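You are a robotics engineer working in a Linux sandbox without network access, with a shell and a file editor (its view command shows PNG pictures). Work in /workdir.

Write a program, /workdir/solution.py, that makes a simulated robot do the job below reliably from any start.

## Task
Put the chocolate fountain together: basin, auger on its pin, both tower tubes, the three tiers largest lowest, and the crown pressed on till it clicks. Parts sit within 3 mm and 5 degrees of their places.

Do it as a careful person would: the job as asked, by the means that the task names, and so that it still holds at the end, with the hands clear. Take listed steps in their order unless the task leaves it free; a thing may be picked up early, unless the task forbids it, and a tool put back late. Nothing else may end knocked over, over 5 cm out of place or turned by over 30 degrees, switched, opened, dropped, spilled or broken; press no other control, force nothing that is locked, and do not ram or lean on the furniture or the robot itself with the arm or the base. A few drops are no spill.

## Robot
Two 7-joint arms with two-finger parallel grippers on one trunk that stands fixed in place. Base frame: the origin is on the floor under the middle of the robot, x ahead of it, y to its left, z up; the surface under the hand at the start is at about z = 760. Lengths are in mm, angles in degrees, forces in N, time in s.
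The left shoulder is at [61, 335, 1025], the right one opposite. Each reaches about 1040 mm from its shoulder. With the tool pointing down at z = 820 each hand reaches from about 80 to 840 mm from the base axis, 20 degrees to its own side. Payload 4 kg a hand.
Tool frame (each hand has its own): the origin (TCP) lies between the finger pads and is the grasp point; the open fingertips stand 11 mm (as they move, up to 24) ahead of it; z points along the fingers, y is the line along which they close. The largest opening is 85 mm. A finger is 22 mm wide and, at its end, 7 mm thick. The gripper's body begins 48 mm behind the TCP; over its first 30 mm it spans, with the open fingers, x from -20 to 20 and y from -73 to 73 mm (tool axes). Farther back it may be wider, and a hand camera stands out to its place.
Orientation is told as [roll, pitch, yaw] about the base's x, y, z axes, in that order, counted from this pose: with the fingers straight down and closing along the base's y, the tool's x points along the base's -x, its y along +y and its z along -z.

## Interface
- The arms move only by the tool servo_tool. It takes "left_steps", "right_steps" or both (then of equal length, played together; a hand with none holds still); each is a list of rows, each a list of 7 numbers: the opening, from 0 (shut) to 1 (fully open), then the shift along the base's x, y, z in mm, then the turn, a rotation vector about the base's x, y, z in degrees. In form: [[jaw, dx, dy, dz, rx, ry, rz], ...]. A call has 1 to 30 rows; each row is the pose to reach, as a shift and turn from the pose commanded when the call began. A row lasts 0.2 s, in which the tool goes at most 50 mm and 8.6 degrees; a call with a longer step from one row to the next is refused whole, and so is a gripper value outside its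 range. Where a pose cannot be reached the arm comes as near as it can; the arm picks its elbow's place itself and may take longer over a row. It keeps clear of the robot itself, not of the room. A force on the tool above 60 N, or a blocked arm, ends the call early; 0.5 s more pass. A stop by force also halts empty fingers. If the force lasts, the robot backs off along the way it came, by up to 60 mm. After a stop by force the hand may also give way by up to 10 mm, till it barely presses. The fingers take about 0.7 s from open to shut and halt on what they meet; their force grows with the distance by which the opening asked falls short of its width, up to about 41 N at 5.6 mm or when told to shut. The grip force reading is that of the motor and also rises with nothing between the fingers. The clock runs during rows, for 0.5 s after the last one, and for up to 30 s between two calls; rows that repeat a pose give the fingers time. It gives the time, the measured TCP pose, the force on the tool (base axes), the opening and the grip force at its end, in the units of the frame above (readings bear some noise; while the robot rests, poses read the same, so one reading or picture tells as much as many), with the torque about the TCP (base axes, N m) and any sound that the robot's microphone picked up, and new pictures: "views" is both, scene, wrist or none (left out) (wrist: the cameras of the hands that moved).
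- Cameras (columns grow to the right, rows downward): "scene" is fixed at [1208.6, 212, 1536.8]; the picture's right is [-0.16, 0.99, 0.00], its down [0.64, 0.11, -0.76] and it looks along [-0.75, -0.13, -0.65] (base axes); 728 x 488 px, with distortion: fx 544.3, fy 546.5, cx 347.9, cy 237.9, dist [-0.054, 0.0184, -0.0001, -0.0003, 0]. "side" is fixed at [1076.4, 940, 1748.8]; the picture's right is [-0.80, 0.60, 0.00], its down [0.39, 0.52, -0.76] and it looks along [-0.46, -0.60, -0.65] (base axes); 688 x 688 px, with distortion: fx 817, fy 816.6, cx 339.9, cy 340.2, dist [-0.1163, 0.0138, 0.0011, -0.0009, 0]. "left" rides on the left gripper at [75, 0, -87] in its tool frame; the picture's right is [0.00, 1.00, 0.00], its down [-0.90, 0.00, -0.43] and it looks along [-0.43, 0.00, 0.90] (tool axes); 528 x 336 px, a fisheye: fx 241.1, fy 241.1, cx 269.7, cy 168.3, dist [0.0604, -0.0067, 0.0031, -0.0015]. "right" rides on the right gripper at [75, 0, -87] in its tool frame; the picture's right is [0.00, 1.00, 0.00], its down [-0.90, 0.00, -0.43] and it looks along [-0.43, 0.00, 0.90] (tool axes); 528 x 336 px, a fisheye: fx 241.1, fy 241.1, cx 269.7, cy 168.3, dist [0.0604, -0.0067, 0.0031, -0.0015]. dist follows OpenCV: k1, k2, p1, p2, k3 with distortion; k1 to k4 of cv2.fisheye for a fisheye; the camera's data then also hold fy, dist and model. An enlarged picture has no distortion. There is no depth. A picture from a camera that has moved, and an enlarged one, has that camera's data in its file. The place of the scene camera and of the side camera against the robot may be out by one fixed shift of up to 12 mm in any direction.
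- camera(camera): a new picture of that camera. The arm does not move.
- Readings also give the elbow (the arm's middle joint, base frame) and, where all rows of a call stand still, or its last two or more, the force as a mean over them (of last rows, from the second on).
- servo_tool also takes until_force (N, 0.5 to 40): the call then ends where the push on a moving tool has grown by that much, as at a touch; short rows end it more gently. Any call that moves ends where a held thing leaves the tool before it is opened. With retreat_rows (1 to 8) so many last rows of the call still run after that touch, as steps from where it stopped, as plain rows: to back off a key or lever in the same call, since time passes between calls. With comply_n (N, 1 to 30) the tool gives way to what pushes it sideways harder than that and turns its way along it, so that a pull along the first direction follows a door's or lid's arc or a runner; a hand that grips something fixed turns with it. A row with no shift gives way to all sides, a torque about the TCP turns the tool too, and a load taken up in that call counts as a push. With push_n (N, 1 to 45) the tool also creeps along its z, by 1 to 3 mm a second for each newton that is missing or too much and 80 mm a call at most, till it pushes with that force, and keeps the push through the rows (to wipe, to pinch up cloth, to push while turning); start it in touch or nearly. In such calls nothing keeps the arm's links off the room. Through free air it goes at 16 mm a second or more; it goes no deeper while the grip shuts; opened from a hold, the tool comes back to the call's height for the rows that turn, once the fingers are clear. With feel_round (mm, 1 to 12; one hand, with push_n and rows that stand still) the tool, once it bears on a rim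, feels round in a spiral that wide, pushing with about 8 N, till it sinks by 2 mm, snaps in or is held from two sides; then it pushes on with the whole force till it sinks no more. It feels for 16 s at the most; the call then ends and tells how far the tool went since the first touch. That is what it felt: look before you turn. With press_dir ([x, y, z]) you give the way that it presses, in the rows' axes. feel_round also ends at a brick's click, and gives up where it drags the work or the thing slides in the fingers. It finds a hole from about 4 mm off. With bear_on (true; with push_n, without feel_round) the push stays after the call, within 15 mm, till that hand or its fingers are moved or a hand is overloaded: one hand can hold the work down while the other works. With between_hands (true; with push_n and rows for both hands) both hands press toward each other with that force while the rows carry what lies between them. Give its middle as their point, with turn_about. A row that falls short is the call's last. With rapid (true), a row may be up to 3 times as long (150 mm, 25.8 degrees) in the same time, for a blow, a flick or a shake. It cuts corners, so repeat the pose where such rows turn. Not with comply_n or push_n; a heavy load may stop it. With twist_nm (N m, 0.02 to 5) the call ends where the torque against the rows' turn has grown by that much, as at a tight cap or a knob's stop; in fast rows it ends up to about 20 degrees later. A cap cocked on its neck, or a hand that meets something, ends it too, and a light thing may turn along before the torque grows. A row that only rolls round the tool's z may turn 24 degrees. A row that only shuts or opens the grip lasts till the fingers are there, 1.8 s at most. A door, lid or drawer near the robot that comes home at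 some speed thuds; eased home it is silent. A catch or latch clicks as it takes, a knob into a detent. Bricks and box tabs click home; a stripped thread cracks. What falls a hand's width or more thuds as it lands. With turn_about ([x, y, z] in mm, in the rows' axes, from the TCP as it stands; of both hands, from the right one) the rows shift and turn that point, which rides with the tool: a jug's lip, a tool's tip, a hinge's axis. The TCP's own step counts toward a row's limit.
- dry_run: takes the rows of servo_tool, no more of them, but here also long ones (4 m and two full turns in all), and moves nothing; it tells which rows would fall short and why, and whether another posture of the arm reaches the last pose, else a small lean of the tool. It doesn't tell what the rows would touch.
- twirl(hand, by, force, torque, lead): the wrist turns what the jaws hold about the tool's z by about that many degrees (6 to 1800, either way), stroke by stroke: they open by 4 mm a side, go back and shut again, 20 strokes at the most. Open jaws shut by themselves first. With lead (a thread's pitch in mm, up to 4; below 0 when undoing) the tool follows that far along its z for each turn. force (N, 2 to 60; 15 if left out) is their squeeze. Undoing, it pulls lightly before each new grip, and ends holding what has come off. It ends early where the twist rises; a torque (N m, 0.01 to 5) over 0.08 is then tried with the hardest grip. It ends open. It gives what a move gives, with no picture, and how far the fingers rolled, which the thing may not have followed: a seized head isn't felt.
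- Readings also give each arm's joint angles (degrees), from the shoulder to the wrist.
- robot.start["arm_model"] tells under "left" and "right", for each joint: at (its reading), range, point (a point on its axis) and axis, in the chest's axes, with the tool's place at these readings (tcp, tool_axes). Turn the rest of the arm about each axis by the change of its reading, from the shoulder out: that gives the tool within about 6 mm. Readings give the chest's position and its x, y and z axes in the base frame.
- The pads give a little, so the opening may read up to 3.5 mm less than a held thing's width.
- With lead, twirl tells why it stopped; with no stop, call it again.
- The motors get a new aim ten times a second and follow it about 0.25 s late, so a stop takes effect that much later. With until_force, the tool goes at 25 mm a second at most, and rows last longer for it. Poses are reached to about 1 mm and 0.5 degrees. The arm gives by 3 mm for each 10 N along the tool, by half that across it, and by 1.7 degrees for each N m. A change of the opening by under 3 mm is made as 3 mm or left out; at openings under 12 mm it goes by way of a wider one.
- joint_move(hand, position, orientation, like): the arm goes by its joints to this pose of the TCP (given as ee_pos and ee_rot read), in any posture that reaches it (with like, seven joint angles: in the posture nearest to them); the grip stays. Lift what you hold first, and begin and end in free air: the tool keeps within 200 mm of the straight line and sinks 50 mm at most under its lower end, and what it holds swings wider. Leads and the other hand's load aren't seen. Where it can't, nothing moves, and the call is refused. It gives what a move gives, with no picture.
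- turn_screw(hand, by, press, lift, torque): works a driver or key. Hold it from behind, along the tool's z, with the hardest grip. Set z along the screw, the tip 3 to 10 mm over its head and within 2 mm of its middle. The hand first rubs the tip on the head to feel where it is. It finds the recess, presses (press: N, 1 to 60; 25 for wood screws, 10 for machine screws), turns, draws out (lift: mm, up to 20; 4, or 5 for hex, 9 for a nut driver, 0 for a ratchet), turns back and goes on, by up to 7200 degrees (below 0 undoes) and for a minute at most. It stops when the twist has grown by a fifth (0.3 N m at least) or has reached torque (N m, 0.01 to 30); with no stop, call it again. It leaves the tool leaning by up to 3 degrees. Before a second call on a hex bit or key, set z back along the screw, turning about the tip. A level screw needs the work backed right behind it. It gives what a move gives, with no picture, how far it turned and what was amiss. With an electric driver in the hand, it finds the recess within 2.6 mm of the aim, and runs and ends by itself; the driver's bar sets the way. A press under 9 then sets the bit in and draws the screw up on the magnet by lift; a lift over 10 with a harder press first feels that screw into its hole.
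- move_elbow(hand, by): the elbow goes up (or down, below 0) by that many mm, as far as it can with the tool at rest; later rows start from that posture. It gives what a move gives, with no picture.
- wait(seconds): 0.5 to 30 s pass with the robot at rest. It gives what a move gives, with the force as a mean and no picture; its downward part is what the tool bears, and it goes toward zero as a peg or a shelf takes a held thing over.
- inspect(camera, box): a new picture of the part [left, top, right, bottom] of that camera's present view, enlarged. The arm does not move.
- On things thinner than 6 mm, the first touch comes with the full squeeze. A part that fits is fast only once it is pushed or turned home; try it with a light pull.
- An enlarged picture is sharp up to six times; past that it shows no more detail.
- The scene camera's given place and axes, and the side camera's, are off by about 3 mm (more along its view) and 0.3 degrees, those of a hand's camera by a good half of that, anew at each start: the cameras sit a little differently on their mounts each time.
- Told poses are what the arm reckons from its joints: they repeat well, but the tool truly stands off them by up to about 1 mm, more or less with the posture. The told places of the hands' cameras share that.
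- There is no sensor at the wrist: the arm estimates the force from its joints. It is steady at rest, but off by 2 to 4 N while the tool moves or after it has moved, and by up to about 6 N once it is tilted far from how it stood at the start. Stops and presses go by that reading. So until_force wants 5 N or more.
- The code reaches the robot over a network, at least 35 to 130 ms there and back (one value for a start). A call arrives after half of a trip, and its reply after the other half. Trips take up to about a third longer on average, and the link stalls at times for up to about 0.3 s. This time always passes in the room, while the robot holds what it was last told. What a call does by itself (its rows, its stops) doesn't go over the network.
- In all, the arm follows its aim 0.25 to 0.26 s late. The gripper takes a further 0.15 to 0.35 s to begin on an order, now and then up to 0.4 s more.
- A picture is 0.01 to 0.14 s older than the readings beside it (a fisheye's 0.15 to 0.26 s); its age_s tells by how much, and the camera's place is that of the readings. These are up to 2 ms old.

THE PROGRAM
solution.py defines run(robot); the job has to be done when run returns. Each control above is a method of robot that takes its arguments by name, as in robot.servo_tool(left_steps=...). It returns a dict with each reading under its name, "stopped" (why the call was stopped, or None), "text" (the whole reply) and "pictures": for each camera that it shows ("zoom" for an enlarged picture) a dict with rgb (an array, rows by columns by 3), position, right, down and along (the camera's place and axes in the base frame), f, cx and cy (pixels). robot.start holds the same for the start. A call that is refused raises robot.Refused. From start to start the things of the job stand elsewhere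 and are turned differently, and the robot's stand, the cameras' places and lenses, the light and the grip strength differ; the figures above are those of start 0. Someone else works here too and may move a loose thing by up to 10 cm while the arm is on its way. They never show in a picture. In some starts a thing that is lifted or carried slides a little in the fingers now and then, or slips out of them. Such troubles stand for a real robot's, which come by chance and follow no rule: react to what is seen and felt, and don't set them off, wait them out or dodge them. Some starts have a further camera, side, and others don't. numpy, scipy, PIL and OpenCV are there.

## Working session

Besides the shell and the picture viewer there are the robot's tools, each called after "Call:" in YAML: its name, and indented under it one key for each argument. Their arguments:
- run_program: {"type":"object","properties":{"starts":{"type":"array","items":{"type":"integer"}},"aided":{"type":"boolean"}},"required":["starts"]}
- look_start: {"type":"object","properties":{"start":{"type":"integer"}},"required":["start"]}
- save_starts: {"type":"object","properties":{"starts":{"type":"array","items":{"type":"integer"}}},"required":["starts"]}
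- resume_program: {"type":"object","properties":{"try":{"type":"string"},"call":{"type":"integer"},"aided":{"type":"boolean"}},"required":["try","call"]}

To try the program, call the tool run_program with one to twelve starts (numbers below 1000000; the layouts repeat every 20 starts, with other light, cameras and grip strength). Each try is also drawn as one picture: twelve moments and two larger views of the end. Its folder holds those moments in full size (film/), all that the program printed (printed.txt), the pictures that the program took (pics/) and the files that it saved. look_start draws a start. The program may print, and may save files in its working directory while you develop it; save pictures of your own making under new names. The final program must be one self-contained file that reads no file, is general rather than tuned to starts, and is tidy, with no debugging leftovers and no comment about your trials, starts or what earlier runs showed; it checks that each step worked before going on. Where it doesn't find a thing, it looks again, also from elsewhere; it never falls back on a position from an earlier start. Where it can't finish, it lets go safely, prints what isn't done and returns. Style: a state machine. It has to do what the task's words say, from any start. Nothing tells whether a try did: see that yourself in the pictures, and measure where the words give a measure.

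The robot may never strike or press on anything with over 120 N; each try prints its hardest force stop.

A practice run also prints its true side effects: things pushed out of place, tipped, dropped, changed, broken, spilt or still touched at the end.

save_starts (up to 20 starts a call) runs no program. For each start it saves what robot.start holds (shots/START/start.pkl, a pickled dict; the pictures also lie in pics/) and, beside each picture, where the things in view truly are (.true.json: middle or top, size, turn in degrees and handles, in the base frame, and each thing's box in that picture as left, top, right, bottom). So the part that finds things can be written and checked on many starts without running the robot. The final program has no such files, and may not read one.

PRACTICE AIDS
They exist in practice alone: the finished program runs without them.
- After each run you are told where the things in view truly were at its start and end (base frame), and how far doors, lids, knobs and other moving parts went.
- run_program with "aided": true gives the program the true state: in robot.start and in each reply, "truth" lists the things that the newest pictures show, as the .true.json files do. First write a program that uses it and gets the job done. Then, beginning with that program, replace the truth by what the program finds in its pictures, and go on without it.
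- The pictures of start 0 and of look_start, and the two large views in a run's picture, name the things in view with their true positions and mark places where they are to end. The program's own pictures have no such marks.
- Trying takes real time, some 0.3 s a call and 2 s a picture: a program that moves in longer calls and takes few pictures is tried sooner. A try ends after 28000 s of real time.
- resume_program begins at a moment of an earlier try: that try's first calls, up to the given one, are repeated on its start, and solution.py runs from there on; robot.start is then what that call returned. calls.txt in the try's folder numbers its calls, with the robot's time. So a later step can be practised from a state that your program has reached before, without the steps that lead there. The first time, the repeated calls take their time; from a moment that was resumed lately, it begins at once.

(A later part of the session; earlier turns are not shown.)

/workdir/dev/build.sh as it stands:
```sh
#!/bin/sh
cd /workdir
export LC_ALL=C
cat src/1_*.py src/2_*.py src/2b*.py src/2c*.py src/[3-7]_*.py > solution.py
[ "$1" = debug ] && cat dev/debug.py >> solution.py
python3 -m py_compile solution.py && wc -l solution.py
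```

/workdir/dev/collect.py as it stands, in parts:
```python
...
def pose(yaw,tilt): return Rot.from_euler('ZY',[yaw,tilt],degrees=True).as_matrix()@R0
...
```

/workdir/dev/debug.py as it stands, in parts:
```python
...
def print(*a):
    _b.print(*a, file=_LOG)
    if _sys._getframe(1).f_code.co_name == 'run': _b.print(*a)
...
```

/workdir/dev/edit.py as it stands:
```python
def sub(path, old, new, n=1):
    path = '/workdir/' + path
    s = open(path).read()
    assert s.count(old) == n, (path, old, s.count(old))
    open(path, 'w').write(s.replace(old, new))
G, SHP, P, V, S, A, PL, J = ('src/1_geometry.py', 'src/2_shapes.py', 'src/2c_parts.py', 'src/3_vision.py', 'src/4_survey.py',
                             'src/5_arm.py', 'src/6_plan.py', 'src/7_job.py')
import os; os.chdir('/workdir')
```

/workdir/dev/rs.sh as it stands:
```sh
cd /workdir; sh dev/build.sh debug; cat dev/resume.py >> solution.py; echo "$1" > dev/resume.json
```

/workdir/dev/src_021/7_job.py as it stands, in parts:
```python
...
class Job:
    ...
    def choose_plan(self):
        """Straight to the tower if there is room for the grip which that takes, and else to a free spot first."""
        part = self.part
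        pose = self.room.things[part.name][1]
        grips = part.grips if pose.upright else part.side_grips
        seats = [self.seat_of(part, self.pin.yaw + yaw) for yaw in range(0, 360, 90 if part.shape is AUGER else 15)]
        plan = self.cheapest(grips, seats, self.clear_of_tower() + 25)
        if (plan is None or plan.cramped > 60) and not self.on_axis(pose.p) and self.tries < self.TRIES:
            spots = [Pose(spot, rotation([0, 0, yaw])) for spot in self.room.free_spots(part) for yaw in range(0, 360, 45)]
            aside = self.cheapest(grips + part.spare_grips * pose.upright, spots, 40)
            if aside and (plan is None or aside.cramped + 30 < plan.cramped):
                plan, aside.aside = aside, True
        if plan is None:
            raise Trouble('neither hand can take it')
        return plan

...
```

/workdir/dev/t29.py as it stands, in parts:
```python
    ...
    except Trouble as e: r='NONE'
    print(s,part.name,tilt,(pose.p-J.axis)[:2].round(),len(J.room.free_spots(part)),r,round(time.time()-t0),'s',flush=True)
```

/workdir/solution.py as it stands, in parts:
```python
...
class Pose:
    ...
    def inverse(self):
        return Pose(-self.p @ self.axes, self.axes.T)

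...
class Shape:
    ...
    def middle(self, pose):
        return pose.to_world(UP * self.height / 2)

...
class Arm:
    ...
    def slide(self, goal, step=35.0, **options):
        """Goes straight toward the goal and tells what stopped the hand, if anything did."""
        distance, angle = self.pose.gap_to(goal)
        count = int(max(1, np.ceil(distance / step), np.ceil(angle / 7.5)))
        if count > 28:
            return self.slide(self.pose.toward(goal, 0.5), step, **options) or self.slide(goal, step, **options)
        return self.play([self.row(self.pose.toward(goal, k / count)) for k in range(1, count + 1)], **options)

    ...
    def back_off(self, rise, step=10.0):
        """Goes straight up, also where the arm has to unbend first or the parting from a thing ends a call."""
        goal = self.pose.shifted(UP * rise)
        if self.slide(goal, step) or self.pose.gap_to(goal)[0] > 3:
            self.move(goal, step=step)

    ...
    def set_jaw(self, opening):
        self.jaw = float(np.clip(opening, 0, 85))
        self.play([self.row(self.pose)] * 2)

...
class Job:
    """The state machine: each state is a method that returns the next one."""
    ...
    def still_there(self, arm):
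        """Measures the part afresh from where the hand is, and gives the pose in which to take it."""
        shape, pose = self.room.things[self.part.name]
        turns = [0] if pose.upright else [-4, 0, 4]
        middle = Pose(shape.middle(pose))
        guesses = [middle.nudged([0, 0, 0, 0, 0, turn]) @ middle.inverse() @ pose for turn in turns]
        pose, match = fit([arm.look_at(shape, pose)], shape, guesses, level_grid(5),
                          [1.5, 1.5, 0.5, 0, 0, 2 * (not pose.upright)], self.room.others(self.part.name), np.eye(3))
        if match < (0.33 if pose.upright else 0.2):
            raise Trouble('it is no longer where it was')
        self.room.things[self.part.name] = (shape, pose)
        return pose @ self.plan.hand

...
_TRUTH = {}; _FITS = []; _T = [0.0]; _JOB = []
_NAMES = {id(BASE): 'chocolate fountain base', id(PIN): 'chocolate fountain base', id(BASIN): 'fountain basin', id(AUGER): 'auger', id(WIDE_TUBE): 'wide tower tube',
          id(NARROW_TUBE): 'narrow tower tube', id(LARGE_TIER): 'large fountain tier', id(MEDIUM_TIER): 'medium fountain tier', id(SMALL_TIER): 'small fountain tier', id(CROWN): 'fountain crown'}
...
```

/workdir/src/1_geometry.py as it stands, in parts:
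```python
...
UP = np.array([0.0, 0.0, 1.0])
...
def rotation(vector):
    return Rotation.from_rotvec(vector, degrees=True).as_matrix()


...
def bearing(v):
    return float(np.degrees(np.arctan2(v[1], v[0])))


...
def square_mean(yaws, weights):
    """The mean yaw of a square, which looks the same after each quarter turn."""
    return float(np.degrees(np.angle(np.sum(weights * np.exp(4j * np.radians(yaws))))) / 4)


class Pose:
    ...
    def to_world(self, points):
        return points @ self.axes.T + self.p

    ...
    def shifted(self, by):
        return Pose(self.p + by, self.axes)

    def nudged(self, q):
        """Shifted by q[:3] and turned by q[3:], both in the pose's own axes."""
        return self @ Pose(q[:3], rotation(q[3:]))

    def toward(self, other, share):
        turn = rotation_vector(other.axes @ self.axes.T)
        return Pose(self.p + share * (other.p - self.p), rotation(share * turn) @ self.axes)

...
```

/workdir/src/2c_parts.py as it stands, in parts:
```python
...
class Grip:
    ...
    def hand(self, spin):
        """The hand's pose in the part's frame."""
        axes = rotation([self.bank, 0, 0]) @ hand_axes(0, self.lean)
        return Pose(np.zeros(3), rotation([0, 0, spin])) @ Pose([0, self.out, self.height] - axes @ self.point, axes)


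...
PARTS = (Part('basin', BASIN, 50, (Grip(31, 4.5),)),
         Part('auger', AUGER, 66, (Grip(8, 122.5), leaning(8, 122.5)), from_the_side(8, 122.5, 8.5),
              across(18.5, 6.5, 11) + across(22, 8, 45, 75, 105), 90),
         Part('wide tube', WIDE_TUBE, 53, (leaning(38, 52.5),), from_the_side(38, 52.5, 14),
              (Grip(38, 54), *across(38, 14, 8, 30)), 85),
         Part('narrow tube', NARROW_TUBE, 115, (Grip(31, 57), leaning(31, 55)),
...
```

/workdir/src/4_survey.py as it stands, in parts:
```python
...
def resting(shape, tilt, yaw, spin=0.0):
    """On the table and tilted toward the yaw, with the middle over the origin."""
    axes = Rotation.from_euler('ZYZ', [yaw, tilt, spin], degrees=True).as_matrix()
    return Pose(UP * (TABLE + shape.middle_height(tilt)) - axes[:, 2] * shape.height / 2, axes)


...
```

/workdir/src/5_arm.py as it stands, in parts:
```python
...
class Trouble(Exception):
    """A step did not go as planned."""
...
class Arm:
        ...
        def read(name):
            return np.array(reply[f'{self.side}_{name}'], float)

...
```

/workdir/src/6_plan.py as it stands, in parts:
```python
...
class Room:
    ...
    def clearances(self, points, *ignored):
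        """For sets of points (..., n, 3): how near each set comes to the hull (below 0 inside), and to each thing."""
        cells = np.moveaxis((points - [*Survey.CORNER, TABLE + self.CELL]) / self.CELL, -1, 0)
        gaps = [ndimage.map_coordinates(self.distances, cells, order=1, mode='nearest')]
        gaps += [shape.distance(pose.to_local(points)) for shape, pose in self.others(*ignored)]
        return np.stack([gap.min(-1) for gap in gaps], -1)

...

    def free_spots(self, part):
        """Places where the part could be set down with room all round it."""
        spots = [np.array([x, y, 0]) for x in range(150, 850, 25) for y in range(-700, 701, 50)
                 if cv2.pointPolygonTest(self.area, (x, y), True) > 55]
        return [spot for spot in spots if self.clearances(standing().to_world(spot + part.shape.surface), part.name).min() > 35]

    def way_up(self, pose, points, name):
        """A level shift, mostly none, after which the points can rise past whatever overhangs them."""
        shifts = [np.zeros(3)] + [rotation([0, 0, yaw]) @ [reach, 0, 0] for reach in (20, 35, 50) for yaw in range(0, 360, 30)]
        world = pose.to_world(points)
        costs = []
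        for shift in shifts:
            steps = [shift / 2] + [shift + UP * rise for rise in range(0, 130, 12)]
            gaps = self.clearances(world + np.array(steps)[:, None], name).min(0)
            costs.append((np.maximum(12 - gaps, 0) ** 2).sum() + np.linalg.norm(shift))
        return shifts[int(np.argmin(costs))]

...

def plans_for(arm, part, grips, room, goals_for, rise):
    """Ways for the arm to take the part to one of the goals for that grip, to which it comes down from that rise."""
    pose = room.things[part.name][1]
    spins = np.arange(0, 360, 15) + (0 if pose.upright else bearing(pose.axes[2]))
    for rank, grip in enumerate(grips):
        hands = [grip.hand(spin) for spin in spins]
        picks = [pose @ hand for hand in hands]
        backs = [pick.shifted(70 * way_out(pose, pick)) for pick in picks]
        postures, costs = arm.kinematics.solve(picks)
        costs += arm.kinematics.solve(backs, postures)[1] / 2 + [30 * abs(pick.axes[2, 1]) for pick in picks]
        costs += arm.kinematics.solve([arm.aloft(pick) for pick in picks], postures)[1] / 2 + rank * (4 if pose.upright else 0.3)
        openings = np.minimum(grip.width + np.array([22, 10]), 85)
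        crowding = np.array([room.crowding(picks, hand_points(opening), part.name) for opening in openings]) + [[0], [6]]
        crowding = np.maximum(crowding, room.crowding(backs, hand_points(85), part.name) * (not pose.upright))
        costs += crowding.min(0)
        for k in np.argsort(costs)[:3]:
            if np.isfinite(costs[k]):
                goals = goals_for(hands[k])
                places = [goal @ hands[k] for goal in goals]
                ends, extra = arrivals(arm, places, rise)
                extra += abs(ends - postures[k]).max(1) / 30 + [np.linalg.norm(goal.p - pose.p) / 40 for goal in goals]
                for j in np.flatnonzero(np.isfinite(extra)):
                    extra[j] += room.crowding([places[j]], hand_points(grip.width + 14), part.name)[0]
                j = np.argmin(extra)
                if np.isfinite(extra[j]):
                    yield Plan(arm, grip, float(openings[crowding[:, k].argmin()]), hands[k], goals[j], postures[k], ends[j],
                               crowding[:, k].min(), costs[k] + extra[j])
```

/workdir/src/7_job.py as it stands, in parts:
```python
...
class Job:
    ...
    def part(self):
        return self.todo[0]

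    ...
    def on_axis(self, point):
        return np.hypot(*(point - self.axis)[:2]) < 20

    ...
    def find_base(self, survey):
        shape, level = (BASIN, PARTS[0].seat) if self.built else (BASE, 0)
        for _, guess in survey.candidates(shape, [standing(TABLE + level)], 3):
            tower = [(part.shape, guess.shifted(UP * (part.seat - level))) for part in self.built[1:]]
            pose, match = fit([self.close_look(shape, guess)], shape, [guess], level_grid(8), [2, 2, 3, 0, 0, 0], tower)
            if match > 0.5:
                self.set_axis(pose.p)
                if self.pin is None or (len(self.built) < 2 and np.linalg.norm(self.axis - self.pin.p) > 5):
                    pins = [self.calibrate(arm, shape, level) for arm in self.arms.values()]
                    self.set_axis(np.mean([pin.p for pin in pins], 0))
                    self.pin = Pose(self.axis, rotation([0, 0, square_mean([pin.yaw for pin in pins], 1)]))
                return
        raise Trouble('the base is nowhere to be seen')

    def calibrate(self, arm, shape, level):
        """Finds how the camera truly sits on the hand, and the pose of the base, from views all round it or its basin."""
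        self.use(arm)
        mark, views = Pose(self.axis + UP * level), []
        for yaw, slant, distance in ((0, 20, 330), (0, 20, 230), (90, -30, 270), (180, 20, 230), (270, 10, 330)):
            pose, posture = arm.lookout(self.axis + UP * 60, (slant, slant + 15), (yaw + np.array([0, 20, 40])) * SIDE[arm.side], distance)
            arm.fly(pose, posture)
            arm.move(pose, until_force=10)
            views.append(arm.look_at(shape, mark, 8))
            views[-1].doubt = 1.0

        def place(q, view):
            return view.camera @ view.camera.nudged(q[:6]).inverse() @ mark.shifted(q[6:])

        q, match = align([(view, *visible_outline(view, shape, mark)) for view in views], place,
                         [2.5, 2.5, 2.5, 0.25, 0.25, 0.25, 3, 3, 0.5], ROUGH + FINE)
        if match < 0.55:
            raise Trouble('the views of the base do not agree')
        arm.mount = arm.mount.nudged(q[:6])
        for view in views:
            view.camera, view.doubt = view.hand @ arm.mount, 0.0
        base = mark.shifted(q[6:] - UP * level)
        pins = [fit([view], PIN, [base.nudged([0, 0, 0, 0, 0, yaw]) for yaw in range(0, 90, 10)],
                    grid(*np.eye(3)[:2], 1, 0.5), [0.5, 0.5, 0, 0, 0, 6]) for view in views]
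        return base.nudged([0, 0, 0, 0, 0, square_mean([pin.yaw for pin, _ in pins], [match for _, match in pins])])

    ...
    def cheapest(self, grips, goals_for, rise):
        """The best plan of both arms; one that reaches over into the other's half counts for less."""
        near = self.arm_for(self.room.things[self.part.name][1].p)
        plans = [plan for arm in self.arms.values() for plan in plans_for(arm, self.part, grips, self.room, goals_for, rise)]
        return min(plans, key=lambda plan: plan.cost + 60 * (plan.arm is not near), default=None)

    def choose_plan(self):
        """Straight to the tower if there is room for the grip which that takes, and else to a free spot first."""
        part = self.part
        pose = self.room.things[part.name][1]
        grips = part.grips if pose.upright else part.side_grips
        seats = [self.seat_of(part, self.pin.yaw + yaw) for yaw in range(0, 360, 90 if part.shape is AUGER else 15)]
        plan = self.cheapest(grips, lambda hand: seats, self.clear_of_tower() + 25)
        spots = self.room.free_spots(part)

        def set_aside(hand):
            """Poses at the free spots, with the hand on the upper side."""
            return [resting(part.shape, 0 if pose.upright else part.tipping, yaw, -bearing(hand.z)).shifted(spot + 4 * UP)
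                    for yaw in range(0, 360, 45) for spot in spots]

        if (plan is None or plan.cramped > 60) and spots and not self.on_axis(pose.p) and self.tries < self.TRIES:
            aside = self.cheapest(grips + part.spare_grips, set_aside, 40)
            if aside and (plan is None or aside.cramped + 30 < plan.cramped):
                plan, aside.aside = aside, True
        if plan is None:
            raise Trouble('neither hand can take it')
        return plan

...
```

```bash
cd /workdir; cat > dev/e33.py <<'E'
from edit import *
s=open(PL).read(); i=s.index('    def free_spots'); j=s.index('    def way_up')
open(PL,'w').write(s[:i]+'''    def free_spots(self, part, tilt):
        """Poses at that tilt, just over the table, in which the part has room all round and above it."""
        spots = [np.array([x, y, 4]) for x in range(150, 850, 25) for y in range(-700, 701, 50)
                 if cv2.pointPolygonTest(self.area, (x, y), True) > 55]
        poses = [resting(part.shape, tilt, yaw).shifted(spot) for spot in spots for yaw in range(0, 360, 45)]
        rises = np.outer([0, 40, 80], UP)[:, None]
        return [pose for pose in poses if self.clearances(pose.to_world(part.shape.surface) + rises, part.name).min() > 35]

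'''+s[j:])
s=open(J).read(); i=s.index('        spots = self.room.free_spots(part)'); j=s.index("            if aside and (plan")
open(J,'w').write(s[:i]+'''        if (plan is None or plan.cramped > 60) and not self.on_axis(pose.p) and self.tries < self.TRIES:
            spots = self.room.free_spots(part, 0 if pose.upright else part.tipping)
            aside = spots and self.cheapest(grips + part.spare_grips, lambda hand: [hand_uppermost(spot, hand) for spot in spots], 40)
'''+s[j:])
sub(PL,'''def plans_for(''','''def hand_uppermost(part_pose, hand):
    """The tilted part's pose, spun about its axis so that the hand (in the part's frame) is on the upper side."""
    return part_pose.spun(-bearing(hand.z))


def plans_for(''')
sub(G,'''    def toward(self''','''    def spun(self, angle):
        return self.nudged([0, 0, 0, 0, 0, angle])

    def toward(self''')
import re
s=open(J).read(); s,n=re.subn(r'\.nudged\(\[0, 0, 0, 0, 0, (\w+)\]\)',r'.spun(\1)',s); print(n)
s=s.replace("base.nudged([0, 0, 0, 0, 0, square_mean([pin.yaw for pin, _ in pins], [match for _, match in pins])])","base.spun(square_mean([pin.yaw for pin, _ in pins], [match for _, match in pins]))")
open(J,'w').write(s)
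sub(P,"return Pose(np.zeros(3), rotation([0, 0, spin])) @ Pose(","return Pose(np.zeros(3)).spun(spin) @ Pose(")
sub(J,'''                return
        raise Trouble('the base is nowhere to be seen')''','''                return
        if len(self.built) != 1:
            raise Trouble('the base is nowhere to be seen')
        self.todo.insert(0, PARTS[0])       # with nothing on it yet, the basin may have come off again
        self.find_base(survey)''')
E
python dev/e33.py; cd dev; sed -i 's/len(J.room.free_spots(part))/len(J.room.free_spots(part,part.tipping))/' t29.py; (python t29.py 2 > /tmp/a & python t21.py 14 > /tmp/b; wait); cat /tmp/a /tmp/b | cut -c1-110; sh rs.sh '{"try":"020_start12","built":1,"order":["auger","wide tube","narrow tube","crown"],"lost":["medium tier"],"tries":4}'
```

```text
4
16 large tier 180 [-71. 233.] 82 left 3/180 cramped 0 cost 26 ASIDE [ -5. 246.  54.] t60 [ 30.  42. -24. 130. 
5 medium tier 180 [ -51. -302.] 151 right 3/180 cramped 0 cost 32 ASIDE [ -55. -187.   43.] t58 [ 40.  47. -25
17 small tier 180 [ -51. -329.] 155 right 3/180 cramped 0 cost 27 ASIDE [ -55. -335.   33.] t57 [-40.  49. -30
1 small tier 180 [ 104. -358.] 116 right 3/180 cramped 0 cost 47 ASIDE [-40. 320.  33.] t57 [-48.  53. -31. 10
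4 crown 180 [ -68. -332.] 97 right 38/-116 cramped 0 cost 18 ASIDE [-15. 180.  21.] t68 [-50.  71. -35.  90.  
9 auger 90 [ 125. -376.] 94 right 8/75 cramped 1 cost 17 2 s
12 auger 90 [ -45. -337.] 94 right 8/60 cramped 0 cost 12 2 s
6 auger 90 [ 129. -383.] 34 right 8/-75 cramped 25 cost 40 2 s
15 wide tube 85 [ -26. -399.] 32 right 38/75 cramped 2 cost 22 3 s
8 wide tube 85 [-114. -392.] 76 right 38/60 cramped 29 cost 48 2 s
13 narrow tube 93 [  47. -366.] 64 right 31/90 cramped 4 cost 37 6 s
14 basi l0 0/24 | auge r0 0/6 | wide r0 95/114ASIDE | wide l45 0/16 | narr r0 0/21 | larg l45 0/51 | medi r45 
1728 solution.py
```

Call:
resume_program:
  try: "020_start12"
  call: 414
  aided: true

```text
start 12: the program ran to its end; ended at 2706 s after 699 calls; force stops 0; side effects: cf middle on the floor; picture: runs/024_start12/film.png
truly, at the start (base frame, mm): fountain basin middle [476.0, 295.0, 778.0], turned -4.0 degrees; auger middle [578.0, -73.0, 842.0], turned -94.0 degrees; wide tower tube middle [574.0, -133.0, 810.0], turned -94.0 degrees; large fountain tier middle [548.0, 499.0, 779.0], turned 28.0 degrees; narrow tower tube middle [518.0, -270.0, 804.0], turned 138.0 degrees; medium fountain tier middle [476.0, -72.0, 780.0], turned -90.0 degrees; small fountain tier middle [438.0, -184.0, 777.0], turned -70.0 degrees; fountain crown middle [416.0, -367.0, 771.0], turned -83.0 degrees; chocolate fountain base middle [505.0, 70.0, 802.0], turned -90.0 degrees; spray bottle trigger middle [728.0, -358.0, 985.0], turned to -0.0 degrees (shut 0.0, open 20.0); turntable plate middle [762.0, 220.0, 871.0], turned to -0.0 degrees (shut 0.0, open 360.0); drying stand middle [574.0, -133.0, 773.0], turned -94.0 degrees; brown tape roll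 middle [695.0, -20.0, 772.0], turned 110.0 degrees; cake turntable middle [762.0, 220.0, 807.0], turned 90.0 degrees; spray bottle middle [710.0, -390.0, 895.0], turned -120.0 degrees
truly, at the end (base frame, mm): fountain basin middle [505.0, 69.0, 828.0], turned -47.0 degrees; auger middle [505.0, 70.0, 896.0], turned 3.0 degrees; wide tower tube middle [504.0, 70.0, 851.0], turned 62.0 degrees; large fountain tier middle [522.0, 304.0, 779.0], turned 21.0 degrees; narrow tower tube middle [504.0, 70.0, 919.0], turned -75.0 degrees; medium fountain tier middle [-34.0, -745.0, 27.0], turned -11.0 degrees; small fountain tier middle [432.0, -193.0, 777.0], turned -71.0 degrees; fountain crown middle [504.0, 70.0, 963.0], turned -155.0 degrees; chocolate fountain base middle [505.0, 70.0, 802.0], turned -90.0 degrees; turntable plate middle [762.0, 220.0, 871.0], turned to -0.0 degrees (shut 0.0, open 360.0); brown tape roll middle [695.0, -20.0, 772.0], turned 110.0 degrees; drying stand middle [574.0, -133.0, 773.0], turned -94.0 degrees; cake turntable middle [762.0, 220.0, 807.0], turned 90.0 degrees; tape hub middle [715.0, 485.0, 781.0], turned 120.0 degrees; clear tape roll middle [713.0, -150.0, 772.0], turned 111.0 degrees
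truly, parts that move: spray bottle trigger turns from 0 (shut) to 20 (open) degrees: -0 at the start, -0 to -0 on the way, -0 at the end; turntable plate turns from 0 (shut) to 360 (open) degrees: -0 at the start, -0 to -0 on the way, -0 at the end
wide tube: the fingers met something on their way down to it
Not done: large tier, small tier
calls 696 cpu 696 MB 442
```

```bash
cd /workdir; d=$(ls -d runs/0*_start12 | tail -1); echo $d; cut -c1-200 $d/log.txt | grep -v "measure_fallen\|measure \|find_base\|still_there\|check_tower" | head -90
```

```text
runs/024_start12
survey auger t=0.0 #0
approach auger t=1176.4 #106
   plan right (22, 105, 90, 0, 8, 0, 0) 32.0 ASIDE [400.5 -50.5 775.5] [  18.   41.   -5.  102.    6.   38. -143.] [ 13.  42. -20. 102.  20.  40. -89.] 71 93
   #128 servo_tool [474.0, -125.5, 788.0] F [-1.7, 1.7, 0.6] w 22.4 ['stopped in row 6 (right hand): touch']
survey auger t=1243.6 #131
approach auger t=1458.1 #221
   plan right (8, 134, 90, 0, 8, 0, 0) 30.0  [ 11.  43. -19.  99.  21.  41. -88.] [  58.   63.  -27.   97.  106.  109. -153.] 56 68
   check_grip auger m=0.72 mid=[505.71  69.33 938.79] tilt=1.1 moved=[ 0.67 -0.61 -1.93] err=[-0.29 -0.67  0.79] ttilt=1 dyaw=-3.0
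   check_grip auger m=0.75 mid=[505.83  69.27 938.85] tilt=1.2 moved=[25.81 -5.81 -7.15] err=[-0.17 -0.73  0.85] ttilt=1 dyaw=-3.0
   #251 servo_tool [487.2, 71.7, 961.2] F [2.6, 2.9, 0.1] w 7.7 ['stopped in row 5 (right hand): touch']
   lowered 0.9 [  77.    58.1    3.2   98.8   92.    86.9 -157.5]
   verify auger m=0.66 mid=[504.42  69.66 896.12] tilt=0.2 moved=[-0.35  0.32  0.12] err=[-0.58 -0.34  0.12] ttilt=0 dyaw=-0.0
approach wide tube t=1536.3 #260
   plan right (38, 30, 90, 0, 14, 0, 0) 48.0 ASIDE [ 412.14 -100.    782.93] [  5.  51. -20.  81.  26.  51. -76.] [ 18.  39. -21. 110.  30.  33. -60.] 87 95
   #270 servo_tool [610.8, -190.9, 794.2] F [-0.3, 1.3, 0.0] w 48.3 ['stopped in row 5 (right hand): touch']
wide tube: the fingers met something on their way down to it
recover wide tube t=1557.2 #270
survey wide tube t=1559.5 #271
approach wide tube t=1943.3 #385
   plan right (38, 64, 90, 0, 14, 0, 0) 48.0  [ -3.  61. -24.  59.  13.  71. -54.] [  61.   68.   -0.  126.  -39. -101.   -9.] 36 233
   check_grip wide tower  m=0.70 mid=[ 504.69   70.42 1028.46] tilt=0.6 moved=[ 0.03  0.81 -0.11] err=[-0.31 -0.58  0.46] ttilt=1
   check_grip wide tower  m=0.70 mid=[ 504.93   70.56 1028.33] tilt=0.7 moved=[ 9.58  4.88 -2.77] err=[-0.07 -0.44  0.33] ttilt=1
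   #416 servo_tool [497.5, 66.8, 876.9] F [5.4, 3.8, 1.3] w 37.8 ['stopped in row 22 (right hand): touch']
   lowered 0.8 [  48.6   69.6  -15.6  125.5  147.6  109.2 -174.9]
   verify wide tower  m=0.59 mid=[504.11  68.77 852.18] tilt=0.1 moved=[-0.57 -0.63  1.18] err=[ 0.11 -0.23  1.18] ttilt=0
approach narrow tube t=2035.3 #425
   plan right (31, 59, 90, 0, 12, 0, 0) 53.0  [ -8.  55. -25.  73.  24.  60.  -7.] [  46.   60.  -11.  134.  -22. -106.    4.] 0 26
   check_grip narrow towe m=0.60 mid=[ 504.7    70.33 1034.25] tilt=0.7 moved=[-0.04  0.99  0.13] err=[-0.3   0.33  0.25] ttilt=1
   check_grip narrow towe m=0.60 mid=[ 504.7    70.33 1034.25] tilt=0.7 moved=[ 5.08  3.91 -1.02] err=[-0.3   0.33  0.25] ttilt=1
   #455 servo_tool [493.7, 63.4, 934.1] F [4.1, 3.3, -1.6] w 30.1 ['stopped in row 14 (right hand): touch']
   lowered 0.6 [ 85.2  67.3  40.1 135.1 -29.1 -82.7 -38.8]
   verify narrow towe m=0.72 mid=[504.4   68.73 920.77] tilt=0.0 moved=[-0.28 -0.67  1.77] err=[ 0.4  -1.27  1.77] ttilt=0
approach crown t=2100.8 #464
survey crown t=2100.8 #464
   search_tower fountain cr m=0.25 mid=[505.26  69.65 960.98] tilt=4.2 moved=[ 0.91  0.32 -2.52]
approach crown t=2338.9 #546
   plan right (38, 1, -116, 0, 4, 0, 0) 60.0 ASIDE [ 450.   -110.2   781.43] [  80.   66.   20.   91.   33.   71. -148.] [-24.  53. -29. 117. -56.  30. -33.] 1 14
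   #566 servo_tool [449.6, -123.3, 792.4] F [3.2, 3.0, 1.0] w 38.1 ['stopped in row 6 (right hand): touch']
survey crown t=2407.1 #569
   search_tower fountain cr m=0.17 mid=[501.23  69.76 962.25] tilt=0.6 moved=[-3.02  0.21 -1.25]
approach crown t=2601.4 #644
   plan right (54, 21, 60, 0, 9, 0, 0) 76.0  [ 19.  47. -30.  95.  35.  55.  24.] [ -4.  57. -41.  69. -28.  70. 106.] 0 11
   check_grip fountain cr m=0.60 mid=[ 504.3    69.14 1001.27] tilt=0.6 moved=[ 0.01 -0.07 -0.57] err=[ 0.3  -0.86  1.27] ttilt=0
   check_grip fountain cr m=0.61 mid=[ 504.13   69.5  1000.59] tilt=2.5 moved=[-2.11  3.92 -1.87] err=[ 0.13 -0.5   0.59] ttilt=0
   #673 servo_tool [508.9, 61.2, 981.2] F [3.4, 2.9, 0.0] w 53.8 ['stopped in row 4 (right hand): touch']
   lowered 1.5 [ -9.6  65.  -62.   67.7  -6.6  67.   92.4]
   verify fountain cr m=0.76 mid=[504.19  70.39 965.26] tilt=0.6 moved=[-0.06  0.83  1.76] err=[0.19 0.39 1.26] ttilt=0
press crown t=2678.1 #682
   #686 servo_tool [506.4, 62.1, 986.1] F [4.4, 2.1, 1.8] w 38.7 ['stopped in row 6 (right hand): touch']
   #687 servo_tool [506.3, 62.0, 985.5] F [6.3, 2.7, 14.1] w 38.7 []
   #688 servo_tool [506.9, 62.0, 984.5] F [5.1, -1.9, 25.0] w 38.7 ['heard: snap']
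   verify fountain cr m=0.74 mid=[504.52  70.18 964.39] tilt=0.4 moved=[0.27 0.62 0.89] err=[0.52 0.18 1.39] ttilt=0
Not done: large tier, small tier
VERDICT ['large tier [ 17. 234. -87.] 0', 'medium tier [-539.  -815.  -879.5] 123', 'small tier [ -73.  -263.  -156.5] 0']
calls 696 cpu 696 MB 442
```

```bash
cd /workdir; sed -n 123p runs/019_start78/log.txt | cut -c1-80; sh dev/rs.sh '{"try":"019_start78","built":6,"tries":5}'
```

```text
survey small tier t=1124.0 #577
1728 solution.py
```

Call:
resume_program:
  try: "019_start78"
  call: 578
  aided: true

```text
start 78: the program ran to its end; ended at 2176 s after 393 calls; force stops 0; side effects: none; picture: runs/025_start78/film.png
truly, at the start (base frame, mm): fountain basin middle [365.0, 296.0, 778.0], turned -68.0 degrees; auger middle [420.0, -80.0, 842.0], turned -90.0 degrees; wide tower tube middle [453.0, -267.0, 798.0], turned 62.0 degrees; large fountain tier middle [338.0, 498.0, 779.0], turned -178.0 degrees; narrow tower tube middle [394.0, -166.0, 816.0], turned -55.0 degrees; medium fountain tier middle [288.0, -78.0, 780.0], turned 11.0 degrees; small fountain tier middle [305.0, -197.0, 777.0], turned 92.0 degrees; fountain crown middle [328.0, -293.0, 771.0], turned -22.0 degrees; spray bottle trigger middle [578.0, -358.0, 985.0], turned to -0.0 degrees (shut 0.0, open 20.0); spray bottle middle [560.0, -390.0, 895.0], turned -120.0 degrees; turntable plate middle [612.0, 220.0, 871.0], turned to -0.0 degrees (shut 0.0, open 360.0); chocolate fountain base middle [355.0, 70.0, 802.0], turned -90.0 degrees; clear tape roll middle [560.0, -150.0, 772.0], turned 110.0 degrees; drying stand middle [420.0, -140.0, 773.0], turned -90.0 degrees; cake turntable middle [612.0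, 220.0, 807.0], turned 90.0 degrees; brown tape roll middle [545.0, -20.0, 772.0], turned 110.0 degrees
truly, at the end (base frame, mm): fountain basin middle [356.0, 70.0, 828.0], turned -112.0 degrees; auger middle [355.0, 70.0, 896.0], turned -91.0 degrees; wide tower tube middle [355.0, 70.0, 851.0], turned 132.0 degrees; large fountain tier middle [356.0, 70.0, 866.0], turned 152.0 degrees; narrow tower tube middle [355.0, 70.0, 919.0], turned -41.0 degrees; medium fountain tier middle [355.0, 71.0, 906.0], turned 21.0 degrees; small fountain tier middle [355.0, 70.0, 933.0], turned -31.0 degrees; fountain crown middle [355.0, 70.0, 963.0], turned -56.0 degrees; spray bottle trigger middle [578.0, -358.0, 985.0], turned to -0.0 degrees (shut 0.0, open 20.0); spray bottle middle [560.0, -390.0, 895.0], turned -120.0 degrees; tape hub middle [565.0, 485.0, 781.0], turned 120.0 degrees; sprinkles pouch middle [623.0, 587.0, 835.0], turned 128.0 degrees
truly, parts that move: spray bottle trigger turns from 0 (shut) to 20 (open) degrees: -0 at the start, -0 to -0 on the way, -0 at the end; turntable plate turns from 0 (shut) to 360 (open) degrees: -0 at the start, -0 to -0 on the way, -0 at the end
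small tier: it found no way there; nothing moved
The fountain is together.
calls 390 cpu 352 MB 410
```

```bash
cd /workdir; d=$(ls -d runs/0*_start78 | tail -1); echo $d; cut -c1-200 $d/log.txt | grep -v "measure_fallen\|find_base\|check_tower" | head -60;  sh dev/rs.sh '{"try":"020_start2","built":3,"order":["large tier"],"lost":["narrow tube"],"tries":4}'
```

```text
runs/025_start78
survey small tier t=0.0 #0
   measure fountain cr m=0.69 mid=[ 326.93 -293.33  771.43] tilt=0.0 err=[-1.07 -0.33  0.43] ttilt=0
   measure small fount m=0.31 mid=[ 353.41 -137.88  777.56] tilt=0.0 err=[ 0.41 -4.88  0.56] ttilt=180
   search_tower small fount m=0.24 mid=[355.79  65.92 942.49] tilt=0.1 moved=[ 0.08 -3.53  8.99]
approach small tier t=1352.5 #82
   plan right (3, 11, 180, 0, 0, 25, 42) 25.0 ASIDE [339.62 289.62 793.27] [ 61.  44. -21. 128.  70.  60.  98.] [ 69.  70. -19. 113. 148.  91. -75.] 0 38
   still_there small fount m=0.63 mid=[ 351.58 -135.71  778.5 ] tilt=178.5 moved=[-1.78 -1.48  0.49] err=[-1.42 -2.71  1.5 ] ttilt=180
   still_there small fount m=0.55 mid=[ 352.9  -135.57  777.82] tilt=178.5 moved=[ 1.32  0.14 -0.67] err=[-0.1  -2.57  0.82] ttilt=180
   still_there small fount m=0.54 mid=[ 353.31 -135.42  777.45] tilt=178.5 moved=[ 0.41  0.14 -0.37] err=[ 0.31 -2.42  0.45] ttilt=180
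   #105 servo_tool [317.7, 272.7, 822.0] F [-3.1, -1.1, -0.7] w 5.7 ['stopped in row 6 (right hand): touch']
survey small tier t=1438.6 #108
   measure fountain cr m=0.69 mid=[ 327.   -293.3   771.44] tilt=0.0 err=[-1.   -0.3   0.44] ttilt=0
   search_tower small fount m=0.25 mid=[355.69  66.32 942.11] tilt=0.0 moved=[ 0.07 -3.63  8.61]
approach small tier t=1679.5 #191
   plan left (38, 27, 60, 0, 4, 0, 0) 60.0  [-33.  56. -23. 112. -14.  59. -27.] [-18.  49. -40.  96. -25.  74. 127.] 0 35
   still_there small fount m=0.75 mid=[282.43 234.83 784.48] tilt=114.3 moved=[ 0.43  0.67 -0.19] err=[ 0.43  0.83 -0.52] ttilt=114
   still_there small fount m=0.81 mid=[282.47 234.48 784.28] tilt=114.3 moved=[ 0.04 -0.35 -0.2 ] err=[ 0.47  0.48 -0.72] ttilt=114
   #205 dry_run None F None w None ['left hand would fall short: row 4, 5, 6 (row 4: joint 6, 7 at its end (1 is at the shoulder); short by 25.0 mm and 24.0 degrees; another posture of the arm reaches
   #207 joint_move REFUSED it found no way there; nothing moved
small tier: it found no way there; nothing moved
recover small tier t=1729.9 #207
   #210 servo_tool [297.7, 252.3, 791.0] F [1.1, -1.1, 0.2] w 38.1 ['stopped in row 18 (left hand): touch']
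survey small tier t=1750.3 #214
   measure fountain cr m=0.68 mid=[ 326.94 -293.33  771.43] tilt=0.0 err=[-1.06 -0.33  0.43] ttilt=0
   search_tower small fount m=0.24 mid=[355.73  66.57 939.15] tilt=1.0 moved=[ 0.19 -3.19  5.65]
approach small tier t=1973.8 #296
   plan left (38, 27, -60, 0, 4, 0, 0) 60.0  [-42.  61. -36. 114.  -4.  55. 140.] [ 63.  33. -32. 127.  73.  82.  20.] 0 35
   still_there small fount m=0.59 mid=[284.4  231.66 784.77] tilt=114.3 moved=[-0.47  0.76  0.08] err=[-0.6   0.66 -0.23] ttilt=114
   still_there small fount m=0.70 mid=[284.88 230.87 784.85] tilt=114.3 moved=[ 0.48 -0.79  0.08] err=[-0.12 -0.13 -0.15] ttilt=114
   still_there small fount m=0.76 mid=[284.81 230.9  784.76] tilt=114.3 moved=[-0.07  0.03 -0.08] err=[-0.19 -0.1  -0.24] ttilt=114
   check_grip small fount m=0.80 mid=[ 356.3    70.56 1009.24] tilt=0.6 moved=[ 0.41 -0.04  0.11] err=[ 0.3  -0.44  0.24] ttilt=1
   check_grip small fount m=0.81 mid=[ 356.23   70.51 1009.13] tilt=0.9 moved=[-3.66 -1.04 -0.87] err=[ 0.23 -0.49  0.13] ttilt=1
   #326 servo_tool [338.7, 66.1, 952.4] F [0.8, -2.6, -1.3] w 37.2 ['stopped in row 9 (left hand): touch']
   lowered -0.3 [ 70.1  31.2 -22.4 127.3  71.9  77.8  20.8]
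   verify small fount m=0.70 mid=[355.12  69.58 933.33] tilt=0.1 moved=[-0.42 -0.19 -0.17] err=[ 0.12 -0.42  0.33] ttilt=0
approach crown t=2064.9 #335
   plan right (54, 9, 0, 0, 0, 0, 0) 76.0  [-16.  30. -31. 138.  44.  22.  81.] [ 34.  32. -33.  80.  18.  73.  37.] 0 16
   still_there fountain cr m=0.70 mid=[ 327.32 -293.39  771.53] tilt=0.0 moved=[ 0.37 -0.07  0.1 ] err=[-0.68 -0.39  0.53] ttilt=0
   still_there fountain cr m=0.76 mid=[ 326.44 -293.71  771.62] tilt=0.0 moved=[-0.87 -0.31  0.09] err=[-1.56 -0.71  0.62] ttilt=0
   still_there fountain cr m=0.66 mid=[ 326.52 -293.46  771.78] tilt=0.0 moved=[0.08 0.25 0.16] err=[-1.48 -0.46  0.78] ttilt=0
   check_grip fountain cr m=0.59 mid=[ 355.64   69.69 1002.12] tilt=0.6 moved=[-0.41  0.27  0.24] err=[ 0.64 -0.31  0.12] ttilt=0
   check_grip fountain cr m=0.60 mid=[ 355.58   69.86 1002.33] tilt=0.8 moved=[-0.28 -0.2   0.11] err=[ 0.58 -0.14  0.33] ttilt=0
   #364 servo_tool [355.4, 70.8, 983.0] F [0.2, -1.7, 2.2] w 52.8 ['stopped in row 4 (right hand): touch']
   lowered 0.7 [ 30.9  34.  -39.4  79.4  22.1  74.3  33.5]
   verify fountain cr m=0.78 mid=[355.91  69.81 964.7 ] tilt=0.4 moved=[0.36 0.05 1.2 ] err=[-0.09 -0.19  0.7 ] ttilt=0
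press crown t=2125.9 #373
   #377 servo_tool [362.3, 64.1, 985.3] F [0.1, -4.2, -0.2] w 39.3 ['stopped in row 6 (right hand): touch']
   #378 servo_tool [362.1, 64.3, 984.8] F [-0.8, -4.6, 14.7] w 39.3 []
   #379 servo_tool [362.0, 64.3, 984.5] F [-0.5, -5.8, 24.0] w 39.3 []
   #380 servo_tool [362.2, 64.2, 983.5] F [-0.4, -6.5, 34.0] w 39.3 ['heard: snap']
   verify fountain cr m=0.80 mid=[355.24  70.05 963.6 ] tilt=0.4 moved=[-0.31  0.29  0.1 ] err=[0.24 0.05 0.6 ] ttilt=0
finish  t=2157.2 #387
The fountain is together.
VERDICT ok
calls 390 cpu 352 MB 410
1728 solution.py
```

Call:
resume_program:
  try: "020_start2"
  call: 421
  aided: true

```text
start 2: the program ran to its end; ended at 1671 s after 312 calls; force stops 0; side effects: cf upper on the floor; picture: runs/026_start2/film.png
truly, at the start (base frame, mm): fountain basin middle [419.0, 262.0, 778.0], turned 159.0 degrees; auger middle [474.0, -67.0, 842.0], turned -91.0 degrees; wide tower tube middle [500.0, -261.0, 798.0], turned -2.0 degrees; large fountain tier middle [397.0, 539.0, 779.0], turned -17.0 degrees; narrow tower tube middle [338.0, -282.0, 804.0], turned -12.0 degrees; medium fountain tier middle [345.0, -90.0, 780.0], turned -90.0 degrees; small fountain tier middle [342.0, -201.0, 777.0], turned -83.0 degrees; fountain crown middle [440.0, -381.0, 771.0], turned 169.0 degrees; spray bottle trigger middle [628.0, -358.0, 985.0], turned to -0.0 degrees (shut 0.0, open 20.0); chocolate fountain base middle [405.0, 70.0, 802.0], turned -90.0 degrees; turntable plate middle [662.0, 220.0, 871.0], turned to -0.0 degrees (shut 0.0, open 360.0); spray bottle middle [610.0, -390.0, 895.0], turned -120.0 degrees; brown tape roll middle [595.0, -20.0, 772.0], turned 110.0 degrees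; cake turntable middle [662.0, 220.0, 807.0], turned 90.0 degrees; drying stand middle [473.0, -127.0, 773.0], turned -91.0 degrees; clear tape roll middle [610.0, -150.0, 772.0], turned 110.0 degrees
truly, at the end (base frame, mm): fountain basin middle [405.0, 70.0, 828.0], turned 129.0 degrees; auger middle [405.0, 70.0, 896.0], turned -93.0 degrees; wide tower tube middle [405.0, 69.0, 851.0], turned 28.0 degrees; large fountain tier middle [470.0, 362.0, 779.0], turned 157.0 degrees; narrow tower tube middle [322.0, -74.0, 18.0], turned 80.0 degrees; medium fountain tier middle [336.0, -88.0, 780.0], turned -137.0 degrees; small fountain tier middle [339.0, -242.0, 777.0], turned -82.0 degrees; fountain crown middle [565.0, -261.0, 771.0], turned 43.0 degrees; spray bottle trigger middle [628.0, -358.0, 985.0], turned to -0.0 degrees (shut 0.0, open 20.0); spray bottle middle [610.0, -390.0, 895.0], turned -120.0 degrees
truly, parts that move: spray bottle trigger turns from 0 (shut) to 20 (open) degrees: -0 at the start, -0 to -0 on the way, -0 at the end; turntable plate turns from 0 (shut) to 360 (open) degrees: -0 at the start, -0 to -0 on the way, -0 at the end
large tier: it is not between the fingers
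large tier: it is not between the fingers
Not done: large tier, medium tier, small tier, crown
calls 309 cpu 342 MB 459
```

```bash
cd /workdir; d=$(ls -d runs/0*_start2 | tail -1); echo $d; cut -c1-200 $d/log.txt | grep -v "measure_fallen\|find_base\|check_tower" | head -60
```

```text
runs/026_start2
survey large tier t=0.0 #0
   measure medium foun m=0.61 mid=[334.75 -87.36 780.37] tilt=0.0 err=[-1.25  0.64  0.37] ttilt=0
   measure small fount m=0.43 mid=[333.72 -85.6  777.88] tilt=0.0
   measure small fount m=0.74 mid=[ 339.16 -240.93  777.6 ] tilt=0.0 err=[0.16 1.07 0.6 ] ttilt=0
   measure fountain cr m=0.26 mid=[ 335.26 -243.44  770.99] tilt=0.0
   measure large fount m=0.30 mid=[440.73 391.15 778.89] tilt=0.0 err=[-1.27  6.15 -0.11] ttilt=180
   measure fountain cr m=0.34 mid=[442.24 387.98 771.14] tilt=0.0
   measure large fount m=0.27 mid=[441.88 389.09 778.97] tilt=0.0 err=[-0.12  4.09 -0.03] ttilt=180
   measure fountain cr m=0.33 mid=[441.64 387.45 771.15] tilt=0.0
   search_tower large fount m=0.16 mid=[407.82  73.55 905.11] tilt=0.9 moved=[ 3.13  3.87 39.11]
approach large tier t=1103.9 #89
   plan left (3, 12, 180, 0, 0, 48, 40) 25.0 ASIDE [425.   366.45 814.23] [ 16.  43. -22. 124.  69.  58. -77.] [-62.  70. -28.  87. -28.  88.  55.] 0 25
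   still_there large fount m=0.71 mid=[442.38 385.82 779.32] tilt=179.7 moved=[-0.2   0.24  0.57] err=[0.38 0.82 0.32] ttilt=180
   still_there large fount m=0.68 mid=[442.48 386.36 778.54] tilt=179.7 moved=[ 0.1   0.54 -0.78] err=[ 0.48  1.36 -0.46] ttilt=180
   still_there large fount m=0.59 mid=[442.89 386.66 778.4 ] tilt=179.7 moved=[ 0.41  0.3  -0.14] err=[ 0.89  1.66 -0.6 ] ttilt=180
large tier: it is not between the fingers
recover large tier t=1148.9 #101
survey large tier t=1151.7 #102
   measure medium foun m=0.62 mid=[334.95 -87.07 780.55] tilt=0.0 err=[-1.05  0.93  0.55] ttilt=0
   measure small fount m=0.39 mid=[333.88 -85.22 777.92] tilt=0.0
   measure large fount m=0.27 mid=[440.87 390.13 779.01] tilt=0.0 err=[-1.13  5.13  0.01] ttilt=180
   measure small fount m=0.30 mid=[442.21 391.44 777.58] tilt=0.0
   measure fountain cr m=0.29 mid=[444.92 389.58 770.98] tilt=0.0
   measure small fount m=0.72 mid=[ 339.   -241.05  777.55] tilt=0.0 err=[-0.    0.95  0.55] ttilt=0
   measure fountain cr m=0.25 mid=[ 562.31 -264.81  770.86] tilt=0.0 err=[-2.69 -3.81 -0.14] ttilt=180
   search_tower large fount m=0.15 mid=[407.87  73.39 904.96] tilt=0.6 moved=[ 3.33  3.75 38.96]
approach large tier t=1347.7 #186
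   plan left (3, 12, 180, 0, 0, 48, 40) 25.0 ASIDE [425.   366.45 814.23] [ 16.  43. -22. 124.  69.  59. -77.] [-62.  70. -28.  87. -28.  88.  55.] 0 25
   still_there large fount m=0.73 mid=[442.35 385.55 779.44] tilt=179.7 moved=[-0.25 -0.14  0.23] err=[0.35 0.55 0.44] ttilt=180
   still_there large fount m=0.69 mid=[442.3  386.35 778.54] tilt=179.7 moved=[-0.05  0.8  -0.9 ] err=[ 0.3   1.35 -0.46] ttilt=180
   still_there large fount m=0.58 mid=[442.45 386.62 778.42] tilt=179.7 moved=[ 0.15  0.27 -0.12] err=[ 0.45  1.62 -0.58] ttilt=180
   #208 servo_tool [429.3, 406.3, 857.3] F [1.7, -1.0, -2.0] w 3.9 ['stopped in row 6 (left hand): touch']
survey large tier t=1412.5 #211
   measure medium foun m=0.61 mid=[334.74 -87.31 780.54] tilt=0.0 err=[-1.26  0.69  0.54] ttilt=0
   measure small fount m=0.40 mid=[333.67 -85.5  777.92] tilt=0.0
   measure small fount m=0.73 mid=[ 339.32 -240.81  777.66] tilt=0.0 err=[0.32 1.19 0.66] ttilt=0
   measure large fount m=0.33 mid=[468.11 367.57 778.91] tilt=0.0 err=[-1.89  5.57 -0.09] ttilt=180
   measure fountain cr m=0.35 mid=[470.45 364.04 770.96] tilt=0.0
   search_tower large fount m=0.14 mid=[407.48  73.27 905.11] tilt=1.3 moved=[ 3.32  3.63 39.11]
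approach large tier t=1609.5 #293
   plan left (3, 12, 180, 0, 0, 48, 40) 25.0 ASIDE [425.   316.45 814.23] [ 17.  41. -23. 136.  91.  54. -81.] [-60.  69. -28.  94. -31.  81.  57.] 0 28
   still_there large fount m=0.74 mid=[469.64 362.31 779.42] tilt=179.8 moved=[ 0.03 -0.01  0.55] err=[-0.36  0.31  0.42] ttilt=180
   still_there large fount m=0.70 mid=[470.23 362.93 778.65] tilt=179.8 moved=[ 0.6   0.62 -0.77] err=[ 0.23  0.93 -0.35] ttilt=180
   still_there large fount m=0.59 mid=[470.24 363.37 778.56] tilt=179.8 moved=[ 0.01  0.44 -0.09] err=[ 0.24  1.37 -0.44] ttilt=180
large tier: it is not between the fingers
recover large tier t=1654.6 #305
finish large tier t=1657.3 #306
Not done: large tier, medium tier, small tier, crown
VERDICT ['narrow tube [ -83. -144. -901.] 93', 'large tier [ 65. 292. -87.] 180', 'medium tier [ -69.  -158.  -126.5] 0', 'small tier [ -66.  -312.  -156.5] 0', 'crown [ 160.  -331.  -192.5] 180']
calls 309 cpu 342 MB 459
```

```bash
cd /workdir; ls runs/026_start2/film; sed -n 205,216p runs/026_start2/calls.txt; tail -3 runs/026_start2/calls.txt; cat > dev/flop.py <<'E'


# ---- practice: pictures of the release
_let = Job.let_go
def _snap(job, tag):
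    arm = job.arm; o = _JOB[0].camera(camera='scene'); t = _TRUTH[_NAMES[id(job.part.shape)]]
    print('   SNAP', tag, arm.pose.p, round(arm.opening, 1), t['centre'], t['tilt'])
    pic = o['pictures']['scene']; d = np.array(t['centre']) - pic['position']
    u, v = (pic['f'] * d @ pic[k] / (d @ pic['along']) + pic[c] for k, c in (('right', 'cx'), ('down', 'cy')))
    _IMS.append(cv2.resize(_JOB[0].inspect(camera='scene', box=[int(u - 50), int(v - 55), int(u + 50), int(v + 45)])['pictures']['zoom']['rgb'][:, :, ::-1], (330, 330)))
_IMS = []
def let_go(self):
    arm = self.arm
    _snap(self, 'down')
    arm.set_jaw(max(arm.opening, self.plan.grip.width) + 14); _snap(self, 'open')
    for k in range(3):
        arm.slide(arm.pose.shifted(-20 * arm.pose.z), 6); _snap(self, 'back')
    arm.back_off(30); _snap(self, 'up')
    cv2.imwrite('flop.png', np.vstack([np.hstack(_IMS[:3]), np.hstack(_IMS[3:6])])); self.held = None; self.tries = 99
    raise Trouble('end of practice')
Job.let_go = let_go
E
cat > dev/e34.py <<'E'
from edit import *
sub(J,'''        turns = [0] if pose.upright else [-4, 0, 4]
''','''        lies = shape.slender and not pose.upright
''')
sub(J,"@ middle.inverse() @ pose for turn in turns]","@ middle.inverse() @ pose for turn in ([-4, 0, 4] if lies else [0])]")
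sub(J,"2 * (not pose.upright)]","2 * lies]")
E
python dev/e34.py;  sh dev/rs.sh '{"try":"020_start2","built":3,"order":["large tier"],"lost":["narrow tube"],"tries":4}'; cat dev/flop.py >> solution.py
```

```text
00_0s.png
01_59s.png
02_127s.png
03_171s.png
04_267s.png
05_379s.png
06_538s.png
07_772s.png
08_1088s.png
09_1275s.png
10_1490s.png
11_1671s.png
205 411.3 s servo_tool
206 412.5 s servo_tool
207 413.3 s servo_tool
208 414.2 s servo_tool
209 416.0 s servo_tool
210 417.2 s joint_move
211 418.3 s wait
212 418.3 s inspect
213 427.5 s joint_move
214 428.4 s servo_tool
215 429.5 s wait
216 429.6 s inspect
731 1666.2 s joint_move
732 1671.0 s joint_move
733 1671.1 s camera
1728 solution.py
```

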